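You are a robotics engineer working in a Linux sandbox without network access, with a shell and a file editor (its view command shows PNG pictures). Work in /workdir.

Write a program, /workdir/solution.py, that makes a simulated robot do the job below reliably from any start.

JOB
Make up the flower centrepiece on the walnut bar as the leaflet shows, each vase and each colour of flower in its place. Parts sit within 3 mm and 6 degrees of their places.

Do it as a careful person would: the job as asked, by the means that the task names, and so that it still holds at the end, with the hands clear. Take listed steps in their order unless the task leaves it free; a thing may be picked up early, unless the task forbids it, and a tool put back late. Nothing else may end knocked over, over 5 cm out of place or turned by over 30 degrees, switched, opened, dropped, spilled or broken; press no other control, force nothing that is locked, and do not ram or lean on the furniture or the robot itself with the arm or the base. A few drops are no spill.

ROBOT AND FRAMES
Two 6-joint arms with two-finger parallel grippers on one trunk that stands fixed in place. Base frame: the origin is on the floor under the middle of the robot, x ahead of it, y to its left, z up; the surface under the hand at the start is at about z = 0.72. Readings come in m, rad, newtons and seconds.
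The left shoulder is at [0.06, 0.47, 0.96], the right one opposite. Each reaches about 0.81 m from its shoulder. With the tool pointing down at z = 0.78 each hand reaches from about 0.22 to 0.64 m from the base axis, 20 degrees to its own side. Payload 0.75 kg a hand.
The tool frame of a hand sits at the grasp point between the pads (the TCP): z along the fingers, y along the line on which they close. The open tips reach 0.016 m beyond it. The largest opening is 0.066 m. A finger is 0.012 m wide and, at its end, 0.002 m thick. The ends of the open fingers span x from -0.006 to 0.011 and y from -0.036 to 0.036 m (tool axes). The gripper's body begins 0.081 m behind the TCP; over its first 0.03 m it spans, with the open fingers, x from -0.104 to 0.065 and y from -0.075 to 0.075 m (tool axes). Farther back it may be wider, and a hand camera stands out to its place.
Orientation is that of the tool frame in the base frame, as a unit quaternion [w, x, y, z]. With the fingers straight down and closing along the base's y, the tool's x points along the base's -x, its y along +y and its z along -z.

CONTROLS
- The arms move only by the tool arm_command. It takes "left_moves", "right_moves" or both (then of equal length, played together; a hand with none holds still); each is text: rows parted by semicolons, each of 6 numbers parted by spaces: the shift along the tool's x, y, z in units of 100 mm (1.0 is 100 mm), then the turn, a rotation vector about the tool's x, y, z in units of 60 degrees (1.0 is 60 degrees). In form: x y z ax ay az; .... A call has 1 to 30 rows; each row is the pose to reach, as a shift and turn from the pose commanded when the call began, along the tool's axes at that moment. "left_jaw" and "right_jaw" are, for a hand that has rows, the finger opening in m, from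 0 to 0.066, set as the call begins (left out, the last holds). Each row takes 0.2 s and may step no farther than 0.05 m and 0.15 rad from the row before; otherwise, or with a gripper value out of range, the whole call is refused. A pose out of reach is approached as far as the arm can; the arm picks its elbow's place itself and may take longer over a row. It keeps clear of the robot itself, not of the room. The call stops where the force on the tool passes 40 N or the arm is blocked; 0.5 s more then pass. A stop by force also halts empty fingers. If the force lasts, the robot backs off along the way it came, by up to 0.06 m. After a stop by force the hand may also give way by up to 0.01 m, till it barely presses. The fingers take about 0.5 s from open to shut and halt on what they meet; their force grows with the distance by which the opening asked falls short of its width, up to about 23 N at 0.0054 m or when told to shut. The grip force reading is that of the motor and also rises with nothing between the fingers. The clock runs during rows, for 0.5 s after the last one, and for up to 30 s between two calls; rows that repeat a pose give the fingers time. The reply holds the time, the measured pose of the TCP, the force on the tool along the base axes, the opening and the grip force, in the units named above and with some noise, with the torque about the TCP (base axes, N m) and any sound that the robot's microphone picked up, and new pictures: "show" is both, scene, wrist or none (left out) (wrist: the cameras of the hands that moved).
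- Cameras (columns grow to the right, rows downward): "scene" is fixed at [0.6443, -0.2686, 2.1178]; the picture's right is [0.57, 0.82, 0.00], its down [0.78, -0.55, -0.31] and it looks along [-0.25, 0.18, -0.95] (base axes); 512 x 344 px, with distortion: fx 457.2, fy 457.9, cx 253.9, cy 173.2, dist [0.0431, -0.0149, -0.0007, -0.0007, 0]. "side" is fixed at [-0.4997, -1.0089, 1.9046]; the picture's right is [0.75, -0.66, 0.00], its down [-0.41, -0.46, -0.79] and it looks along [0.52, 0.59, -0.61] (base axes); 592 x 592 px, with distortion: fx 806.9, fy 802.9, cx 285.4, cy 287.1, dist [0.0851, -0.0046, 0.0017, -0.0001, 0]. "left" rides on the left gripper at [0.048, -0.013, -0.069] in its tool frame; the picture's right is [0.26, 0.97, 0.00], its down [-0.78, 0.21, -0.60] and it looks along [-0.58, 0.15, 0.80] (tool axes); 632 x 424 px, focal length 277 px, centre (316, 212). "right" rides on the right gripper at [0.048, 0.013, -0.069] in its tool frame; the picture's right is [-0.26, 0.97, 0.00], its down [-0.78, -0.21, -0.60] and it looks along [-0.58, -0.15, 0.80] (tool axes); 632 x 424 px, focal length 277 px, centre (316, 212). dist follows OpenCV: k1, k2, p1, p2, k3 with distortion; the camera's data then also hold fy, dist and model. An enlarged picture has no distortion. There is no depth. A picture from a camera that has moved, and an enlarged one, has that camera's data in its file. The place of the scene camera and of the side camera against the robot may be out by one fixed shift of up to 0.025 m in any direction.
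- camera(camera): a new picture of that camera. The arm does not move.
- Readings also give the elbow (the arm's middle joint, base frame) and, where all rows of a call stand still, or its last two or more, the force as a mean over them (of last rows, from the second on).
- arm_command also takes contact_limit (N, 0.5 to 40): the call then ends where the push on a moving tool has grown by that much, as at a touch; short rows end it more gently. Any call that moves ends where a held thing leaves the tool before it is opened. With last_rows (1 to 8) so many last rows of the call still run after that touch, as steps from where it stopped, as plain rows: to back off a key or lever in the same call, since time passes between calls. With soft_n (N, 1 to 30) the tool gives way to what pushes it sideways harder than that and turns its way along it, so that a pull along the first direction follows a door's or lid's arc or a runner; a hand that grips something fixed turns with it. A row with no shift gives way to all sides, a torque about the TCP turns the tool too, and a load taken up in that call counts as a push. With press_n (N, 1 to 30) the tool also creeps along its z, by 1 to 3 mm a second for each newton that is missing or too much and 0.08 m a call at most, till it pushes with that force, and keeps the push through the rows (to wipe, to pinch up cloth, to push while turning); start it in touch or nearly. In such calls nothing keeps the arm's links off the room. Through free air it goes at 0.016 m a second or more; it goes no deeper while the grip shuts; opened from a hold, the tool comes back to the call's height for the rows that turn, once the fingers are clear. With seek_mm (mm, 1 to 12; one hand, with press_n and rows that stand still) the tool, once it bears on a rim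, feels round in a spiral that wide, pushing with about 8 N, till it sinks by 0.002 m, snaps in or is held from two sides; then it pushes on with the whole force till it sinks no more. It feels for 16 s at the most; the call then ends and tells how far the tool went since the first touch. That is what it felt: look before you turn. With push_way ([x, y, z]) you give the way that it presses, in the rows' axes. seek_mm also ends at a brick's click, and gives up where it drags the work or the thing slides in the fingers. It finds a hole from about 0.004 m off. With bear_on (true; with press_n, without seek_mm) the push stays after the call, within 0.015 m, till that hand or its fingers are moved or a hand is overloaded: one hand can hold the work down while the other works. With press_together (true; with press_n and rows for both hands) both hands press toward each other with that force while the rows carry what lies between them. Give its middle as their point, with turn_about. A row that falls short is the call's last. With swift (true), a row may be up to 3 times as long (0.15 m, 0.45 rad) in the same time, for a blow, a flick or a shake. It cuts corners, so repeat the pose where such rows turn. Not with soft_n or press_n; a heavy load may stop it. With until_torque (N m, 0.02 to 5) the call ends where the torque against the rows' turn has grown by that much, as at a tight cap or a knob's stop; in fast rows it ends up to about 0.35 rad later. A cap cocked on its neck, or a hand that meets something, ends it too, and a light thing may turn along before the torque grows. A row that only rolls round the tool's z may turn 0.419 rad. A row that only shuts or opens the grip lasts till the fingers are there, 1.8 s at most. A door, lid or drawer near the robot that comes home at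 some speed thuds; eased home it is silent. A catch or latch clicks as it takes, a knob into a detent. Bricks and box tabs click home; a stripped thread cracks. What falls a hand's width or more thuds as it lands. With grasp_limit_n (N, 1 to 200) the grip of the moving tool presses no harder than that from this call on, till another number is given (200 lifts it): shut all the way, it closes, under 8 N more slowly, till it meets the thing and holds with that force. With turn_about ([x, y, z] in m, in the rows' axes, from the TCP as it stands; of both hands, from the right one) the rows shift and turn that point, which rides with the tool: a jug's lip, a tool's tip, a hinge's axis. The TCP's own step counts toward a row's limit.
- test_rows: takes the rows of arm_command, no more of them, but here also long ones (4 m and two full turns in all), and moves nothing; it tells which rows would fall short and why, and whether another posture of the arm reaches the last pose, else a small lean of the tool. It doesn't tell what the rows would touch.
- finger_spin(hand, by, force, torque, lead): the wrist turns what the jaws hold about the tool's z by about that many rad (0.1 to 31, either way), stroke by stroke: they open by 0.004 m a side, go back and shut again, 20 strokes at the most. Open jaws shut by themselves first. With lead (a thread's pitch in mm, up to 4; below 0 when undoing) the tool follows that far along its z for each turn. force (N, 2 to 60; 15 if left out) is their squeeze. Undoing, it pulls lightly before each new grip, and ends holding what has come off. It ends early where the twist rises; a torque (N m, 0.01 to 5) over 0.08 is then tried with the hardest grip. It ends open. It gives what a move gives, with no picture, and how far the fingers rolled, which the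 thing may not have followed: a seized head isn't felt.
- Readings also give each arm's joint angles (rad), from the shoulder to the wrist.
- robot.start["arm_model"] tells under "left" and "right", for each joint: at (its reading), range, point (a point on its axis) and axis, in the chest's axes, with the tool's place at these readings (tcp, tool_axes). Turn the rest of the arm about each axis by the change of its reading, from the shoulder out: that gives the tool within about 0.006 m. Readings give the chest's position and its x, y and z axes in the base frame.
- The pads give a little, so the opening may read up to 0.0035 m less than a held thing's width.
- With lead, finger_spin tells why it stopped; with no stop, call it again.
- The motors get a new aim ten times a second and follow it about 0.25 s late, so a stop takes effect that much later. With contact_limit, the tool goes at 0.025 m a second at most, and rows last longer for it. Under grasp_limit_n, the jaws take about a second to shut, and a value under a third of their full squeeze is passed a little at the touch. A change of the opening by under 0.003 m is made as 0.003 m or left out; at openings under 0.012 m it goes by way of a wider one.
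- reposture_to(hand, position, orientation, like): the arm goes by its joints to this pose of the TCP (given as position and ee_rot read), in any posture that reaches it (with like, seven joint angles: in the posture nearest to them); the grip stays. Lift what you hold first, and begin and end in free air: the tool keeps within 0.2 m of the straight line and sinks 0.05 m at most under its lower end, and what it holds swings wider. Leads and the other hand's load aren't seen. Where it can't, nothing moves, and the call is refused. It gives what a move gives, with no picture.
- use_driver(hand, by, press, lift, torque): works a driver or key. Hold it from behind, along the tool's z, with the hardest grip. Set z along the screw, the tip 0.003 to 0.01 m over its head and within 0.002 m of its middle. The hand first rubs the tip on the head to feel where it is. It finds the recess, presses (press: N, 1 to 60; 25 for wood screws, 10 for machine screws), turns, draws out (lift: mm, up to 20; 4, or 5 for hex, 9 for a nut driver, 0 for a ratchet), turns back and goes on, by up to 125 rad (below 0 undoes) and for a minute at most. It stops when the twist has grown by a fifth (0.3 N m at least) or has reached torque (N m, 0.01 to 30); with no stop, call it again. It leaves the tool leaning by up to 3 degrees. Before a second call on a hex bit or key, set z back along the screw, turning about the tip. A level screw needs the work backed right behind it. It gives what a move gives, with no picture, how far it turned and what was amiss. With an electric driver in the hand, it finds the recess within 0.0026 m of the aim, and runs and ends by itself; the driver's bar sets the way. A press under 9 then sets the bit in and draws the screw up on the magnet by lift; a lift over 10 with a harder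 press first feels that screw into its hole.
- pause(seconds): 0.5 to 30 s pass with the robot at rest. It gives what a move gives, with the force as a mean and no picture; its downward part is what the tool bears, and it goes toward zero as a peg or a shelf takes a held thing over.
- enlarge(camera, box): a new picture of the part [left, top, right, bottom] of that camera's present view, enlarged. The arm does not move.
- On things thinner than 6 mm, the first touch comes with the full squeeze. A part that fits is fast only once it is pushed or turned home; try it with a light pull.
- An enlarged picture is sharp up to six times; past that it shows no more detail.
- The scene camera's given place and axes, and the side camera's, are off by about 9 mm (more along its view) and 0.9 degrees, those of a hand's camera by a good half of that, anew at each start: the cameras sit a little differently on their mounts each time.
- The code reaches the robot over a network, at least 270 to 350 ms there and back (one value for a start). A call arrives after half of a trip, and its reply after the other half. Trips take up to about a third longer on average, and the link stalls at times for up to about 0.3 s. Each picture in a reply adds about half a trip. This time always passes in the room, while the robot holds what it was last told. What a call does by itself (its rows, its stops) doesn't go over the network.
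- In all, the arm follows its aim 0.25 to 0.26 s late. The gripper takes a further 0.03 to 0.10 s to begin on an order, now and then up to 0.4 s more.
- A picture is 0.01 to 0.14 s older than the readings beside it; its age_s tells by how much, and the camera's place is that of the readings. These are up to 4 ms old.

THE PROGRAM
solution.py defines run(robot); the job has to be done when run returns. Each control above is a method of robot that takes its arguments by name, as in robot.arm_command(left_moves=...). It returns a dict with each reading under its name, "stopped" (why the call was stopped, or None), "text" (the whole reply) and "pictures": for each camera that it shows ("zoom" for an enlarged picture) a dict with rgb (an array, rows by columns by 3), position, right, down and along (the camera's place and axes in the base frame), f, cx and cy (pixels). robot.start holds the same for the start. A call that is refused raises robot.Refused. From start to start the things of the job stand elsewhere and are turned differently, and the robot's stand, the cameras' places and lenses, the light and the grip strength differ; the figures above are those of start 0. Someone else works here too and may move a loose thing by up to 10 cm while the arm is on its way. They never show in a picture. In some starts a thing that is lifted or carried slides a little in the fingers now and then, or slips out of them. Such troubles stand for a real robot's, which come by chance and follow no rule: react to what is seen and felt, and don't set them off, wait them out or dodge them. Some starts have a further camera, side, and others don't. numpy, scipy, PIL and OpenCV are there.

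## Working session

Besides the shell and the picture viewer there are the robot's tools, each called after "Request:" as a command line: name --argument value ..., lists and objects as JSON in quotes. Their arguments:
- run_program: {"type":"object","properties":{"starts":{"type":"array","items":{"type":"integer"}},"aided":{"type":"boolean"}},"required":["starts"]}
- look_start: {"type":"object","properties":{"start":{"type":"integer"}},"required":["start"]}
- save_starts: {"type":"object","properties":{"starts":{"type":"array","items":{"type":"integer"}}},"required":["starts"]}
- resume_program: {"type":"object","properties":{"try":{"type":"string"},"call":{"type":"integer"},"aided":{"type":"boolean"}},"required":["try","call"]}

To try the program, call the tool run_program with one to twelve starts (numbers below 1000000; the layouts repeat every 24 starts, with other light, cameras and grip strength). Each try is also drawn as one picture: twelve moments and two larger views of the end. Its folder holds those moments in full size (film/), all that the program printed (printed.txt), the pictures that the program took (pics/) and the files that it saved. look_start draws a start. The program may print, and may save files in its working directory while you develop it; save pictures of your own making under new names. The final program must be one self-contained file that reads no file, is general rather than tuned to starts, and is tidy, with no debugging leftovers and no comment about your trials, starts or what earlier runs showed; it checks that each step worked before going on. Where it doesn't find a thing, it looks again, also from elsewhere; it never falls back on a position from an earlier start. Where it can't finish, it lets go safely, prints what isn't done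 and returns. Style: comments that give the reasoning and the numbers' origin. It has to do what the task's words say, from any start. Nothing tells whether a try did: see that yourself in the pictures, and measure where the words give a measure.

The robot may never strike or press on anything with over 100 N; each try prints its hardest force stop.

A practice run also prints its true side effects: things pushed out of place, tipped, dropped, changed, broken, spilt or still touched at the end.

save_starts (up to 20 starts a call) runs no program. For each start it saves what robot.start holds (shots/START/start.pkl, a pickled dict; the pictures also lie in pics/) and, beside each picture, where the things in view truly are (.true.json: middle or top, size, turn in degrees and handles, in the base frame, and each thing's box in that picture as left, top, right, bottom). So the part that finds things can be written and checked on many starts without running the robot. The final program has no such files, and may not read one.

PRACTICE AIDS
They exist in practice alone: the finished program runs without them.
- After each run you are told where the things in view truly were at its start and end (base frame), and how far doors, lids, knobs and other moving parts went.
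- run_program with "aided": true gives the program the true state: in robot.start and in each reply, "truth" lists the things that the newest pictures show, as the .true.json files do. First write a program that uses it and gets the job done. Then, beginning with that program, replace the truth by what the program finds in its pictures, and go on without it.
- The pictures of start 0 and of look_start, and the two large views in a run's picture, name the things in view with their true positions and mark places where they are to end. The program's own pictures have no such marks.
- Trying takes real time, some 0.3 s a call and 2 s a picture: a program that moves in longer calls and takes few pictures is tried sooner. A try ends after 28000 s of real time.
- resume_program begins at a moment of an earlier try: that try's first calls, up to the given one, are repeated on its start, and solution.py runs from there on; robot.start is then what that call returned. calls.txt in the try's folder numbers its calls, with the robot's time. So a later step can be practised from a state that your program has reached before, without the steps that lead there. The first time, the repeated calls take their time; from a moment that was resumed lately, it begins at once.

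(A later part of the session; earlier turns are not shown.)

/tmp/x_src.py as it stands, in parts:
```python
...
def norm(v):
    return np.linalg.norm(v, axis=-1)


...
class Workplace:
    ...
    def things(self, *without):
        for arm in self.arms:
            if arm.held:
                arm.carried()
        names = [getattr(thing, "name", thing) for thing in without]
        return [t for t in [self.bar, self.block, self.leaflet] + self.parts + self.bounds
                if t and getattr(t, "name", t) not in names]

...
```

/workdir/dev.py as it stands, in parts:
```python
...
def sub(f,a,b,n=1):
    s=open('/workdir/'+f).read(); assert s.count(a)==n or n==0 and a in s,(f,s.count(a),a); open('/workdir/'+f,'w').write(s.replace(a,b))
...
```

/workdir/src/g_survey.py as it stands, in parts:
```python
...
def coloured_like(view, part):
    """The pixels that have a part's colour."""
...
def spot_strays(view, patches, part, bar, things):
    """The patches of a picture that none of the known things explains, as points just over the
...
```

```bash
cd /workdir && python3 - <<'E'
import dev
dev.sub('k_job','''            points = [point for mask in masks + [coloured_like(view, part)]
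                      for point in spot_strays(view, mask, part, self.bar, self.things())]
            points.sort(key=lambda point: sum(norm(point - other) < 0.015 for other in self.blanks))
            for point in points[:2]:
''','''            ranked = [(rank, point) for mask in [coloured_like(view, part)] + masks
                      for rank, point in enumerate(spot_strays(view, mask, part, self.bar, self.things()))]
            for _ in range(2 * bool(ranked)):  # first what both tests show, last what has been tried
                _, point = min(ranked, key=lambda r: r[0] - 3 * sum(norm(r[1] - other) < 0.02 for _, other in ranked)
                               + 9 * sum(norm(r[1] - other) < 0.008 for other in self.blanks))
''')
E
grep -n "def sub" -A8 dev.py; sed -n '/def hunt/,/def sweep/p' src/k_job.py; python3 build.py dev && time python3 ex/dry.py 22 1 7 5
```

```text
47:def sub(f,a,b,n=1):
48-    s=open('/workdir/'+f).read(); assert s.count(a)==n or n==0 and a in s,(f,s.count(a),a); open('/workdir/'+f,'w').write(s.replace(a,b))
49-def crops(S,part,views,Z,size=(600,460),raw=False):
50-    sights,x=S._S['last'][:2]; ims=[]
51-    for i,v in enumerate(views):
52-        k=4; im=cv2.resize(v.rgb,None,fx=k,fy=k,interpolation=cv2.INTER_CUBIC)
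53-        if not raw:
54-            for sg in sights[i::len(views)]: im=draw(sg,x,im,k)
55-        c=v.project(part.foot+part.axis*(part.height+part.sunk)/2)*k; h=Z*v.scale(part.middle)*k/2; g=size[1]/2/h
    def hunt(self, part, overview):
        """Look for a part that does not stand on the table: in its place if it was last known there,
        then wherever something new or its colour shows, from above and at last to the hands."""
        note("NB hunt", part.kind, part.colour)  #DBG
        lost = [other for other in self.lost if (other.kind, other.colour) == (part.kind, part.colour)]
        for kind, colour, index in self.to_do():
            seat = self.seat(kind, index)
            seat.colour = colour
            if any((other.kind, other.colour) == (kind, colour) and norm((seat.foot - other.foot)[:2]) < 0.025
                   for other in lost) and not any((p.kind, p.place) == (kind, index) for p in self.parts):
                self.parts.append(seat)
                self.inspect([seat], FRESH_TILT)
                if not seat.lost:
                    return
                self.parts.remove(seat)
        for view in itertools.chain([overview], self.sweep() if self.setbacks > 1 else []):
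            self.parts += self.upright_in(view, self.parts)
            if (part.kind, part.colour) not in missing(self.parts):
                return
            masks = [turned_up(view, self.in_order, self.bar)] if self.in_order and view is overview else []
            points = [point for mask in masks + [coloured_like(view, part)]
                      for point in spot_strays(view, mask, part, self.bar, self.things())]
            points.sort(key=lambda point: sum(norm(point - other) < 0.015 for other in self.blanks))
            for point in points[:2]:
                self.blanks.append(point)
                found = self.find_stray(part, view, point)
                if found:
                    found.stray = True
                    self.parts.append(found)
                    return
        for part in lost * (self.setbacks > 3):  # it is nowhere else, so the work goes on round it
            if (part.kind, part.colour, part.place) in self.to_do():
                part.lost, part.seated = False, True
                self.parts.append(part)
                self.unsure.append(part)
                return

    def sweep(self):
2599 lines
22 [ 0.59 -0.1  -1.77] 74s 5494 rows ('NB pull', 'right', np.float64(0.042), 0.012, array([0., 0., 0.])) ('NB pulled', array([-41.2,   8.3,   0. ])) ta1:L4 ta3:>R8 ta5:>R10 sh0:L5 sh2:>R2 sh4:>R6 sh6:>R9 cu7:L5 cu8:R7 cu9:R8 te7:L5 te8:R6 te9:>R8 fl3:R8 fl1:R4 fl5:R9 fl0:hL5 fl6:R7 fl2:R3 fl4:R6 [('l', np.float64(0.7), np.float64(0.17), [0.0, 36.0]), ('r', np.float64(0.58), np.float64(0.26), [-7.0, 28.0])] apart 0.012
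1 [ 0.6  -0.08 -1.66] 80s 5441 rows ta1:L5 ta3:>R7 ta5:>R9 sh0:L5 sh2:>R1 sh4:>R5 sh6:>R8 cu7:L5 cu8:R6 cu9:R8 te7:L5 te8:>R6 te9:>R7 fl3:R8 fl1:R4 fl5:R9 fl0:hL6 fl6:R7 fl2:R3 fl4:R6 [('l', np.float64(0.71), np.float64(0.17), [-5.0, 28.0]), ('r', np.float64(0.57), np.float64(0.26), [-12.0, 28.0])] apart 0.009
7 [ 0.59 -0.03 -1.76] 66s 5237 rows ta1:L7 ta3:L4 ta5:>R9 sh0:L6 sh2:L4 sh4:>R4 sh6:>R9 cu7:L6 cu8:R6 cu9:R8 te7:L6 te8:R6 te9:>R8 fl3:R6 fl1:hL8 fl5:R9 fl0:hL7 fl6:R7 fl2:hL5 fl4:R5 [('l', np.float64(0.7), np.float64(0.17), [4.0, 36.0]), ('r', np.float64(0.58), np.float64(0.26), [-3.0, 28.0])] apart 0.009
5 [ 0.46 -0.03 -1.8 ] 94s 4877 rows ta1:L10 ta3:L8 ta5:>R10 sh0:L9 sh2:L6 sh4:L4 sh6:>R9 cu7:L8 cu8:R8 cu9:R8 te7:L8 te8:L7 te9:R7 fl3:R8 fl1:R5 fl5:R9 fl0:hL7 fl6:R7 fl2:hL7! fl4:R7 [('l', np.float64(0.65), np.float64(0.17), [-1.0, 46.0]), ('r', np.float64(0.58), np.float64(0.26), [-3.0, 28.0])] apart 0.011Traceback (most recent call last):
  File "<stdin>", line 2, in <module>
  File "/workdir/dev.py", line 48, in sub
    s=open('/workdir/'+f).read(); assert s.count(a)==n or n==0 and a in s,(f,s.count(a),a); open('/workdir/'+f,'w').write(s.replace(a,b))
      ~~~~^^^^^^^^^^^^^^^
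FileNotFoundError: [Errno 2] No such file or directory: '/workdir/k_job'

real	5m26.252s
user	5m25.716s
sys	0m0.604s
```

```bash
cd /workdir && python3 - <<'E'
import dev
dev.sub('src/k_job.py','''            points = [point for mask in masks + [coloured_like(view, part)]
                      for point in spot_strays(view, mask, part, self.bar, self.things())]
            points.sort(key=lambda point: sum(norm(point - other) < 0.015 for other in self.blanks))
            for point in points[:2]:
''','''            ranked = [(rank, point) for mask in [coloured_like(view, part)] + masks
                      for rank, point in enumerate(spot_strays(view, mask, part, self.bar, self.things()))]
            for _ in ranked[:2]:  # first what both tests show, last what has been tried
                _, point = min(ranked, key=lambda r: r[0] - 3 * sum(norm(r[1] - other) < 0.02 for _, other in ranked)
                               + 9 * sum(norm(r[1] - other) < 0.008 for other in self.blanks))
''')
E
rm -rf src_029; cp -r src src_029; python3 build.py dev ex/t11.py
```

```text
2648 lines
```

Request:
run_program --starts '[72,73,74,75,76,77,78,79]' --aided true

```text
start 72: the program ran to its end; ended at 2067 s after 741 calls; force stops 0; side effects: none; picture: runs/029_start72/film.png
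truly, at the start (base frame, m): walnut bar middle [0.481, -0.035, 0.735], turned -81.0 degrees; short bud vase middle [0.491, 0.335, 0.757], turned -72.0 degrees; chrysanthemum middle [0.382, -0.33, 0.795], turned -117.0 degrees; tall bud vase middle [0.538, 0.391, 0.772], turned -85.0 degrees; chrysanthemum middle [0.407, -0.408, 0.795], turned -117.0 degrees; short bud vase middle [0.333, 0.355, 0.757], turned -91.0 degrees; chrysanthemum middle [0.331, -0.305, 0.795], turned -117.0 degrees; tall bud vase middle [0.388, 0.294, 0.772], turned -97.0 degrees; chrysanthemum middle [0.305, -0.356, 0.795], turned -117.0 degrees; short bud vase middle [0.434, 0.26, 0.757], turned -94.0 degrees; chrysanthemum middle [0.458, -0.434, 0.795], turned -117.0 degrees; tall bud vase middle [0.568, 0.239, 0.772], turned -112.0 degrees; chrysanthemum middle [0.484, -0.382, 0.795], turned -117.0 degrees; short bud vase middle [0.502, 0.242, 0.757], turned -63.0 degrees; chrysanthemum middle [0.356, -0.382, 0.795], turned -117.0 degrees; candle cup middle [0.28, 0.053, 0.737], turned -61.0 degrees
truly, at the end (base frame, m): walnut bar middle [0.469, -0.021, 0.735], turned -82.0 degrees; short bud vase middle [0.489, 0.034, 0.769], turned -63.0 degrees; chrysanthemum middle [0.384, -0.331, 0.795], turned -116.0 degrees; tall bud vase middle [0.498, -0.018, 0.784], turned -21.0 degrees; chrysanthemum middle [0.502, -0.016, 0.841], turned -49.0 degrees; short bud vase middle [0.333, 0.355, 0.757], turned -91.0 degrees; chrysanthemum middle [0.224, -0.315, 0.787], turned -42.0 degrees; tall bud vase middle [0.486, 0.11, 0.763], turned -159.0 degrees; chrysanthemum middle [0.305, -0.357, 0.795], turned -117.0 degrees; short bud vase middle [0.434, 0.26, 0.757], turned -94.0 degrees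; chrysanthemum middle [0.485, 0.035, 0.811], turned -50.0 degrees; tall bud vase middle [0.568, 0.239, 0.772], turned -112.0 degrees; chrysanthemum middle [0.52, -0.317, 0.732], turned -83.0 degrees; short bud vase middle [0.421, 0.041, 0.762], turned -48.0 degrees; chrysanthemum middle [0.356, -0.382, 0.795], turned -117.0 degrees; candle cup middle [0.444, -0.024, 0.749], turned -12.0 degrees
The centrepiece is made up.

start 73: the program ran to its end; ended at 2193 s after 786 calls; force stops 0; side effects: none; picture: runs/029_start73/film.png
truly, at the start (base frame, m): walnut bar middle [0.604, -0.077, 0.735], turned -95.0 degrees; short bud vase middle [0.705, 0.286, 0.757], turned -113.0 degrees; chrysanthemum middle [0.527, -0.386, 0.795], turned -99.0 degrees; tall bud vase middle [0.625, 0.332, 0.772], turned -66.0 degrees; chrysanthemum middle [0.574, -0.452, 0.795], turned -99.0 degrees; short bud vase middle [0.507, 0.335, 0.757], turned -85.0 degrees; chrysanthemum middle [0.471, -0.377, 0.795], turned -99.0 degrees; tall bud vase middle [0.605, 0.205, 0.772], turned -82.0 degrees; chrysanthemum middle [0.462, -0.434, 0.795], turned -99.0 degrees; short bud vase middle [0.557, 0.262, 0.757], turned -70.0 degrees; chrysanthemum middle [0.63, -0.461, 0.795], turned -99.0 degrees; tall bud vase middle [0.756, 0.194, 0.772], turned -118.0 degrees; chrysanthemum middle [0.64, -0.404, 0.795], turned -99.0 degrees; short bud vase middle [0.651, 0.148, 0.757], turned -101.0 degrees; chrysanthemum middle [0.518, -0.443, 0.795], turned -99.0 degrees; candle cup middle [0.48, -0.007, 0.737], turned -72.0 degrees
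truly, at the end (base frame, m): walnut bar middle [0.604, -0.076, 0.735], turned -95.0 degrees; short bud vase middle [0.705, 0.286, 0.757], turned -113.0 degrees; chrysanthemum middle [0.528, -0.386, 0.795], turned -99.0 degrees; tall bud vase middle [0.383, 0.037, 0.733], turned -58.0 degrees; chrysanthemum middle [0.572, -0.452, 0.795], turned -83.0 degrees; short bud vase middle [0.636, -0.027, 0.769], turned -168.0 degrees; chrysanthemum middle [0.632, -0.027, 0.811], turned -57.0 degrees; tall bud vase middle [0.632, -0.079, 0.784], turned 157.0 degrees; chrysanthemum middle [0.637, -0.079, 0.841], turned -119.0 degrees; short bud vase middle [0.431, 0.121, 0.733], turned -126.0 degrees; chrysanthemum middle [0.628, -0.461, 0.795], turned -39.0 degrees; tall bud vase middle [0.756, 0.194, 0.772], turned -118.0 degrees; chrysanthemum middle [0.584, -0.403, 0.835], turned 78.0 degrees; short bud vase middle [0.651, 0.148, 0.757], turned -101.0 degrees; chrysanthemum middle [0.519, -0.444, 0.795], turned -99.0 degrees; candle cup middle [0.48, -0.007, 0.737], turned -72.0 degrees
The centrepiece is made up.

start 74: the program ran to its end; ended at 4262 s after 1536 calls; force stops 0; side effects: none; picture: runs/029_start74/film.png
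truly, at the start (base frame, m): walnut bar middle [0.47, -0.028, 0.735], turned -104.0 degrees; short bud vase middle [0.439, 0.357, 0.757], turned -109.0 degrees; chrysanthemum middle [0.44, -0.341, 0.795], turned -106.0 degrees; tall bud vase middle [0.513, 0.37, 0.772], turned -66.0 degrees; chrysanthemum middle [0.479, -0.412, 0.795], turned -106.0 degrees; short bud vase middle [0.247, 0.331, 0.757], turned -79.0 degrees; chrysanthemum middle [0.385, -0.326, 0.795], turned -106.0 degrees; tall bud vase middle [0.371, 0.284, 0.772], turned -115.0 degrees; chrysanthemum middle [0.369, -0.381, 0.795], turned -106.0 degrees; short bud vase middle [0.382, 0.218, 0.757], turned -65.0 degrees; chrysanthemum middle [0.534, -0.428, 0.795], turned -106.0 degrees; tall bud vase middle [0.507, 0.235, 0.772], turned -60.0 degrees; chrysanthemum middle [0.549, -0.372, 0.795], turned -106.0 degrees; short bud vase middle [0.448, 0.204, 0.757], turned -105.0 degrees; chrysanthemum middle [0.424, -0.397, 0.795], turned -106.0 degrees; candle cup middle [0.322, 0.054, 0.737], turned -76.0 degrees
truly, at the end (base frame, m): walnut bar middle [0.483, -0.019, 0.735], turned -105.0 degrees; short bud vase middle [0.478, 0.0, 0.761], turned 125.0 degrees; chrysanthemum middle [0.44, -0.341, 0.795], turned -106.0 degrees; tall bud vase middle [0.509, -0.027, 0.784], turned 12.0 degrees; chrysanthemum middle [0.512, -0.03, 0.841], turned -54.0 degrees; short bud vase middle [0.247, 0.331, 0.757], turned -79.0 degrees; chrysanthemum middle [0.385, -0.326, 0.795], turned -106.0 degrees; tall bud vase middle [0.365, 0.112, 0.733], turned 170.0 degrees; chrysanthemum middle [0.369, -0.382, 0.795], turned -106.0 degrees; short bud vase middle [0.382, 0.218, 0.757], turned -65.0 degrees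; chrysanthemum middle [0.425, 0.081, 0.787], turned -53.0 degrees; tall bud vase middle [0.507, 0.235, 0.772], turned -60.0 degrees; chrysanthemum middle [0.7, -0.457, 0.732], turned -147.0 degrees; short bud vase middle [0.524, 0.024, 0.769], turned -100.0 degrees; chrysanthemum middle [0.424, -0.397, 0.795], turned -106.0 degrees; candle cup middle [0.321, 0.054, 0.737], turned -76.0 degrees
While leaving: no clear way for the right arm
While leaving: no clear way for the right arm
The centrepiece is made up.

start 75: the program ran to its end; ended at 1578 s after 607 calls; force stops 0; side effects: centre white1 on the floor; picture: runs/029_start75/film.png
truly, at the start (base frame, m): walnut bar middle [0.492, -0.057, 0.735], turned -87.0 degrees; short bud vase middle [0.498, 0.377, 0.757], turned -110.0 degrees; chrysanthemum middle [0.384, -0.323, 0.795], turned -91.0 degrees; tall bud vase middle [0.616, 0.325, 0.772], turned -107.0 degrees; chrysanthemum middle [0.44, -0.382, 0.795], turned -91.0 degrees; short bud vase middle [0.417, 0.343, 0.757], turned -100.0 degrees; chrysanthemum middle [0.327, -0.323, 0.795], turned -91.0 degrees; tall bud vase middle [0.467, 0.263, 0.772], turned -74.0 degrees; chrysanthemum middle [0.326, -0.381, 0.795], turned -91.0 degrees; short bud vase middle [0.547, 0.313, 0.757], turned -89.0 degrees; chrysanthemum middle [0.497, -0.383, 0.795], turned -91.0 degrees; tall bud vase middle [0.525, 0.219, 0.772], turned -83.0 degrees; chrysanthemum middle [0.498, -0.325, 0.795], turned -91.0 degrees; short bud vase middle [0.398, 0.236, 0.757], turned -83.0 degrees; chrysanthemum middle [0.383, -0.381, 0.795], turned -91.0 degrees; candle cup middle [0.383, 0.07, 0.737], turned -83.0 degrees
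truly, at the end (base frame, m): walnut bar middle [0.493, -0.057, 0.735], turned -87.0 degrees; short bud vase middle [0.517, -0.003, 0.769], turned -89.0 degrees; chrysanthemum middle [0.385, -0.323, 0.795], turned -91.0 degrees; tall bud vase middle [0.616, 0.325, 0.772], turned -107.0 degrees; chrysanthemum middle [0.44, -0.382, 0.795], turned -91.0 degrees; short bud vase middle [0.485, 0.224, 0.758], turned -90.0 degrees; chrysanthemum middle [0.454, -0.641, 0.012], turned -155.0 degrees; tall bud vase middle [0.521, -0.056, 0.784], turned 163.0 degrees; chrysanthemum middle [0.611, 0.014, 0.732], turned 1.0 degrees; short bud vase middle [0.547, 0.313, 0.757], turned -89.0 degrees; chrysanthemum middle [0.513, -0.002, 0.811], turned 137.0 degrees; tall bud vase middle [0.48, -0.003, 0.763], turned -152.0 degrees; chrysanthemum middle [0.526, -0.056, 0.841], turned -23.0 degrees; short bud vase middle [0.398, 0.236, 0.757], turned -83.0 degrees; chrysanthemum middle [0.386, -0.381, 0.795], turned -89.0 degrees; candle cup middle [0.304, -0.005, 0.737], turned -68.0 degrees
The centrepiece is made up.

start 76: the program ran to its end; ended at 1385 s after 532 calls; force stops 0; side effects: centre red3 on the floor; picture: runs/029_start76/film.png
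truly, at the start (base frame, m): walnut bar middle [0.511, -0.028, 0.735], turned -85.0 degrees; short bud vase middle [0.459, 0.296, 0.757], turned -69.0 degrees; chrysanthemum middle [0.408, -0.334, 0.795], turned -116.0 degrees; tall bud vase middle [0.562, 0.338, 0.772], turned -80.0 degrees; chrysanthemum middle [0.435, -0.411, 0.795], turned -116.0 degrees; short bud vase middle [0.305, 0.362, 0.757], turned -57.0 degrees; chrysanthemum middle [0.357, -0.309, 0.795], turned -116.0 degrees; tall bud vase middle [0.562, 0.231, 0.772], turned -109.0 degrees; chrysanthemum middle [0.332, -0.361, 0.795], turned -116.0 degrees; short bud vase middle [0.511, 0.325, 0.757], turned -108.0 degrees; chrysanthemum middle [0.486, -0.435, 0.795], turned -116.0 degrees; tall bud vase middle [0.399, 0.235, 0.772], turned -76.0 degrees; chrysanthemum middle [0.511, -0.383, 0.795], turned -116.0 degrees; short bud vase middle [0.507, 0.205, 0.757], turned -74.0 degrees; chrysanthemum middle [0.383, -0.386, 0.795], turned -116.0 degrees; candle cup middle [0.297, 0.036, 0.737], turned -111.0 degrees
truly, at the end (base frame, m): walnut bar middle [0.511, -0.028, 0.735], turned -85.0 degrees; short bud vase middle [0.488, 0.079, 0.763], turned -18.0 degrees; chrysanthemum middle [0.408, -0.334, 0.795], turned -116.0 degrees; tall bud vase middle [0.562, 0.338, 0.772], turned -80.0 degrees; chrysanthemum middle [0.434, -0.411, 0.795], turned -116.0 degrees; short bud vase middle [0.305, 0.362, 0.757], turned -57.0 degrees; chrysanthemum middle [0.356, -0.309, 0.795], turned -116.0 degrees; tall bud vase middle [0.539, -0.025, 0.784], turned -164.0 degrees; chrysanthemum middle [0.542, -0.022, 0.841], turned 152.0 degrees; short bud vase middle [0.511, 0.325, 0.757], turned -108.0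 degrees; chrysanthemum middle [0.656, -0.357, 0.732], turned 133.0 degrees; tall bud vase middle [0.399, 0.235, 0.772], turned -76.0 degrees; chrysanthemum middle [0.636, -1.046, 0.016], turned 157.0 degrees; short bud vase middle [0.534, 0.026, 0.769], turned -131.0 degrees; chrysanthemum middle [0.383, -0.386, 0.795], turned -116.0 degrees; candle cup middle [0.486, -0.031, 0.749], turned 160.0 degrees
While leaving: no clear way for the right arm
While leaving: no clear way for the right arm
The centrepiece is made up.

start 77: the program ran to its end; ended at 1882 s after 665 calls; force stops 0; side effects: none; picture: runs/029_start77/film.png
truly, at the start (base frame, m): walnut bar middle [0.469, -0.026, 0.735], turned -103.0 degrees; short bud vase middle [0.469, 0.321, 0.757], turned -84.0 degrees; chrysanthemum middle [0.38, -0.306, 0.795], turned -91.0 degrees; tall bud vase middle [0.519, 0.387, 0.772], turned -104.0 degrees; chrysanthemum middle [0.436, -0.365, 0.795], turned -91.0 degrees; short bud vase middle [0.326, 0.376, 0.757], turned -119.0 degrees; chrysanthemum middle [0.323, -0.304, 0.795], turned -91.0 degrees; tall bud vase middle [0.405, 0.281, 0.772], turned -82.0 degrees; chrysanthemum middle [0.322, -0.362, 0.795], turned -91.0 degrees; short bud vase middle [0.578, 0.3, 0.757], turned -115.0 degrees; chrysanthemum middle [0.493, -0.366, 0.795], turned -91.0 degrees; tall bud vase middle [0.573, 0.244, 0.772], turned -94.0 degrees; chrysanthemum middle [0.494, -0.308, 0.795], turned -91.0 degrees; short bud vase middle [0.525, 0.205, 0.757], turned -50.0 degrees; chrysanthemum middle [0.379, -0.364, 0.795], turned -91.0 degrees; candle cup middle [0.322, 0.029, 0.737], turned -66.0 degrees
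truly, at the end (base frame, m): walnut bar middle [0.469, -0.026, 0.735], turned -103.0 degrees; short bud vase middle [0.508, 0.019, 0.769], turned -47.0 degrees; chrysanthemum middle [0.38, -0.306, 0.795], turned -91.0 degrees; tall bud vase middle [0.495, -0.033, 0.784], turned -40.0 degrees; chrysanthemum middle [0.433, -0.365, 0.795], turned -90.0 degrees; short bud vase middle [0.458, 0.046, 0.763], turned 40.0 degrees; chrysanthemum middle [0.323, -0.304, 0.795], turned -91.0 degrees; tall bud vase middle [0.389, 0.133, 0.733], turned -106.0 degrees; chrysanthemum middle [0.322, -0.362, 0.795], turned -91.0 degrees; short bud vase middle [0.578, 0.3, 0.757], turned -115.0 degrees; chrysanthemum middle [0.5, -0.03, 0.841], turned 179.0 degrees; tall bud vase middle [0.573, 0.244, 0.772], turned -94.0 degrees; chrysanthemum middle [0.503, 0.018, 0.811], turned 84.0 degrees; short bud vase middle [0.525, 0.205, 0.757], turned -50.0 degrees; chrysanthemum middle [0.379, -0.364, 0.795], turned -91.0 degrees; candle cup middle [0.28, -0.059, 0.737], turned -6.0 degrees
The centrepiece is made up.

start 78: the program ran to its end; ended at 1767 s after 611 calls; force stops 0; side effects: none; picture: runs/029_start78/film.png
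truly, at the start (base frame, m): walnut bar middle [0.475, -0.014, 0.735], turned -83.0 degrees; short bud vase middle [0.487, 0.355, 0.757], turned -90.0 degrees; chrysanthemum middle [0.383, -0.305, 0.795], turned -97.0 degrees; tall bud vase middle [0.575, 0.344, 0.772], turned -64.0 degrees; chrysanthemum middle [0.432, -0.369, 0.795], turned -97.0 degrees; short bud vase middle [0.4, 0.356, 0.757], turned -60.0 degrees; chrysanthemum middle [0.326, -0.298, 0.795], turned -97.0 degrees; tall bud vase middle [0.401, 0.264, 0.772], turned -108.0 degrees; chrysanthemum middle [0.319, -0.355, 0.795], turned -97.0 degrees; short bud vase middle [0.512, 0.305, 0.757], turned -65.0 degrees; chrysanthemum middle [0.489, -0.376, 0.795], turned -97.0 degrees; tall bud vase middle [0.51, 0.22, 0.772], turned -58.0 degrees; chrysanthemum middle [0.496, -0.319, 0.795], turned -97.0 degrees; short bud vase middle [0.453, 0.246, 0.757], turned -73.0 degrees; chrysanthemum middle [0.376, -0.362, 0.795], turned -97.0 degrees; candle cup middle [0.298, 0.054, 0.737], turned -104.0 degrees
truly, at the end (base frame, m): walnut bar middle [0.475, -0.014, 0.735], turned -83.0 degrees; short bud vase middle [0.487, 0.355, 0.757], turned -90.0 degrees; chrysanthemum middle [0.383, -0.305, 0.795], turned -97.0 degrees; tall bud vase middle [0.575, 0.344, 0.772], turned -64.0 degrees; chrysanthemum middle [0.432, -0.369, 0.795], turned -97.0 degrees; short bud vase middle [0.4, 0.356, 0.757], turned -60.0 degrees; chrysanthemum middle [0.326, -0.298, 0.795], turned -97.0 degrees; tall bud vase middle [0.552, 0.026, 0.754], turned 101.0 degrees; chrysanthemum middle [0.506, -0.008, 0.841], turned -109.0 degrees; short bud vase middle [0.512, 0.305, 0.757], turned -65.0 degrees; chrysanthemum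 middle [0.49, -0.336, 0.784], turned -130.0 degrees; tall bud vase middle [0.502, -0.01, 0.784], turned -169.0 degrees; chrysanthemum middle [0.682, -0.383, 0.732], turned 54.0 degrees; short bud vase middle [0.496, 0.041, 0.769], turned 179.0 degrees; chrysanthemum middle [0.376, -0.362, 0.795], turned -97.0 degrees; candle cup middle [0.298, 0.054, 0.737], turned -104.0 degrees
While leaving: no clear way for the right arm
While leaving: no clear way for the right arm
The centrepiece is made up.

start 79: the program ran to its end; ended at 699 s after 351 calls; force stops 0; side effects: none; picture: runs/029_start79/film.png
truly, at the start (base frame, m): walnut bar middle [0.585, -0.029, 0.735], turned -101.0 degrees; short bud vase middle [0.668, 0.313, 0.757], turned -114.0 degrees; chrysanthemum middle [0.507, -0.327, 0.795], turned -119.0 degrees; tall bud vase middle [0.747, 0.308, 0.772], turned -116.0 degrees; chrysanthemum middle [0.529, -0.405, 0.795], turned -119.0 degrees; short bud vase middle [0.553, 0.38, 0.757], turned -107.0 degrees; chrysanthemum middle [0.457, -0.299, 0.795], turned -119.0 degrees; tall bud vase middle [0.53, 0.272, 0.772], turned -88.0 degrees; chrysanthemum middle [0.429, -0.35, 0.795], turned -119.0 degrees; short bud vase middle [0.634, 0.244, 0.757], turned -94.0 degrees; chrysanthemum middle [0.579, -0.432, 0.795], turned -119.0 degrees; tall bud vase middle [0.632, 0.197, 0.772], turned -113.0 degrees; chrysanthemum middle [0.607, -0.381, 0.795], turned -119.0 degrees; short bud vase middle [0.5, 0.205, 0.757], turned -84.0 degrees; chrysanthemum middle [0.479, -0.378, 0.795], turned -119.0 degrees; candle cup middle [0.426, 0.015, 0.737], turned -84.0 degrees
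truly, at the end (base frame, m): walnut bar middle [0.587, -0.027, 0.735], turned -101.0 degrees; short bud vase middle [0.668, 0.313, 0.757], turned -114.0 degrees; chrysanthemum middle [0.507, -0.327, 0.795], turned -119.0 degrees; tall bud vase middle [0.747, 0.308, 0.772], turned -116.0 degrees; chrysanthemum middle [0.529, -0.405, 0.795], turned -119.0 degrees; short bud vase middle [0.553, 0.38, 0.757], turned -107.0 degrees; chrysanthemum middle [0.457, -0.299, 0.795], turned -119.0 degrees; tall bud vase middle [0.608, -0.01, 0.803], turned -79.0 degrees; chrysanthemum middle [0.429, -0.35, 0.795], turned -119.0 degrees; short bud vase middle [0.634, 0.244, 0.757], turned -94.0 degrees; chrysanthemum middle [0.579, -0.432, 0.795], turned -119.0 degrees; tall bud vase middle [0.632, 0.197, 0.772], turned -113.0 degrees; chrysanthemum middle [0.607, -0.381, 0.795], turned -119.0 degrees; short bud vase middle [0.5, 0.205, 0.757], turned -84.0 degrees; chrysanthemum middle [0.479, -0.378, 0.795], turned -119.0 degrees; candle cup middle [0.562, -0.022, 0.749], turned -133.0 degrees
The centrepiece is made up.
```

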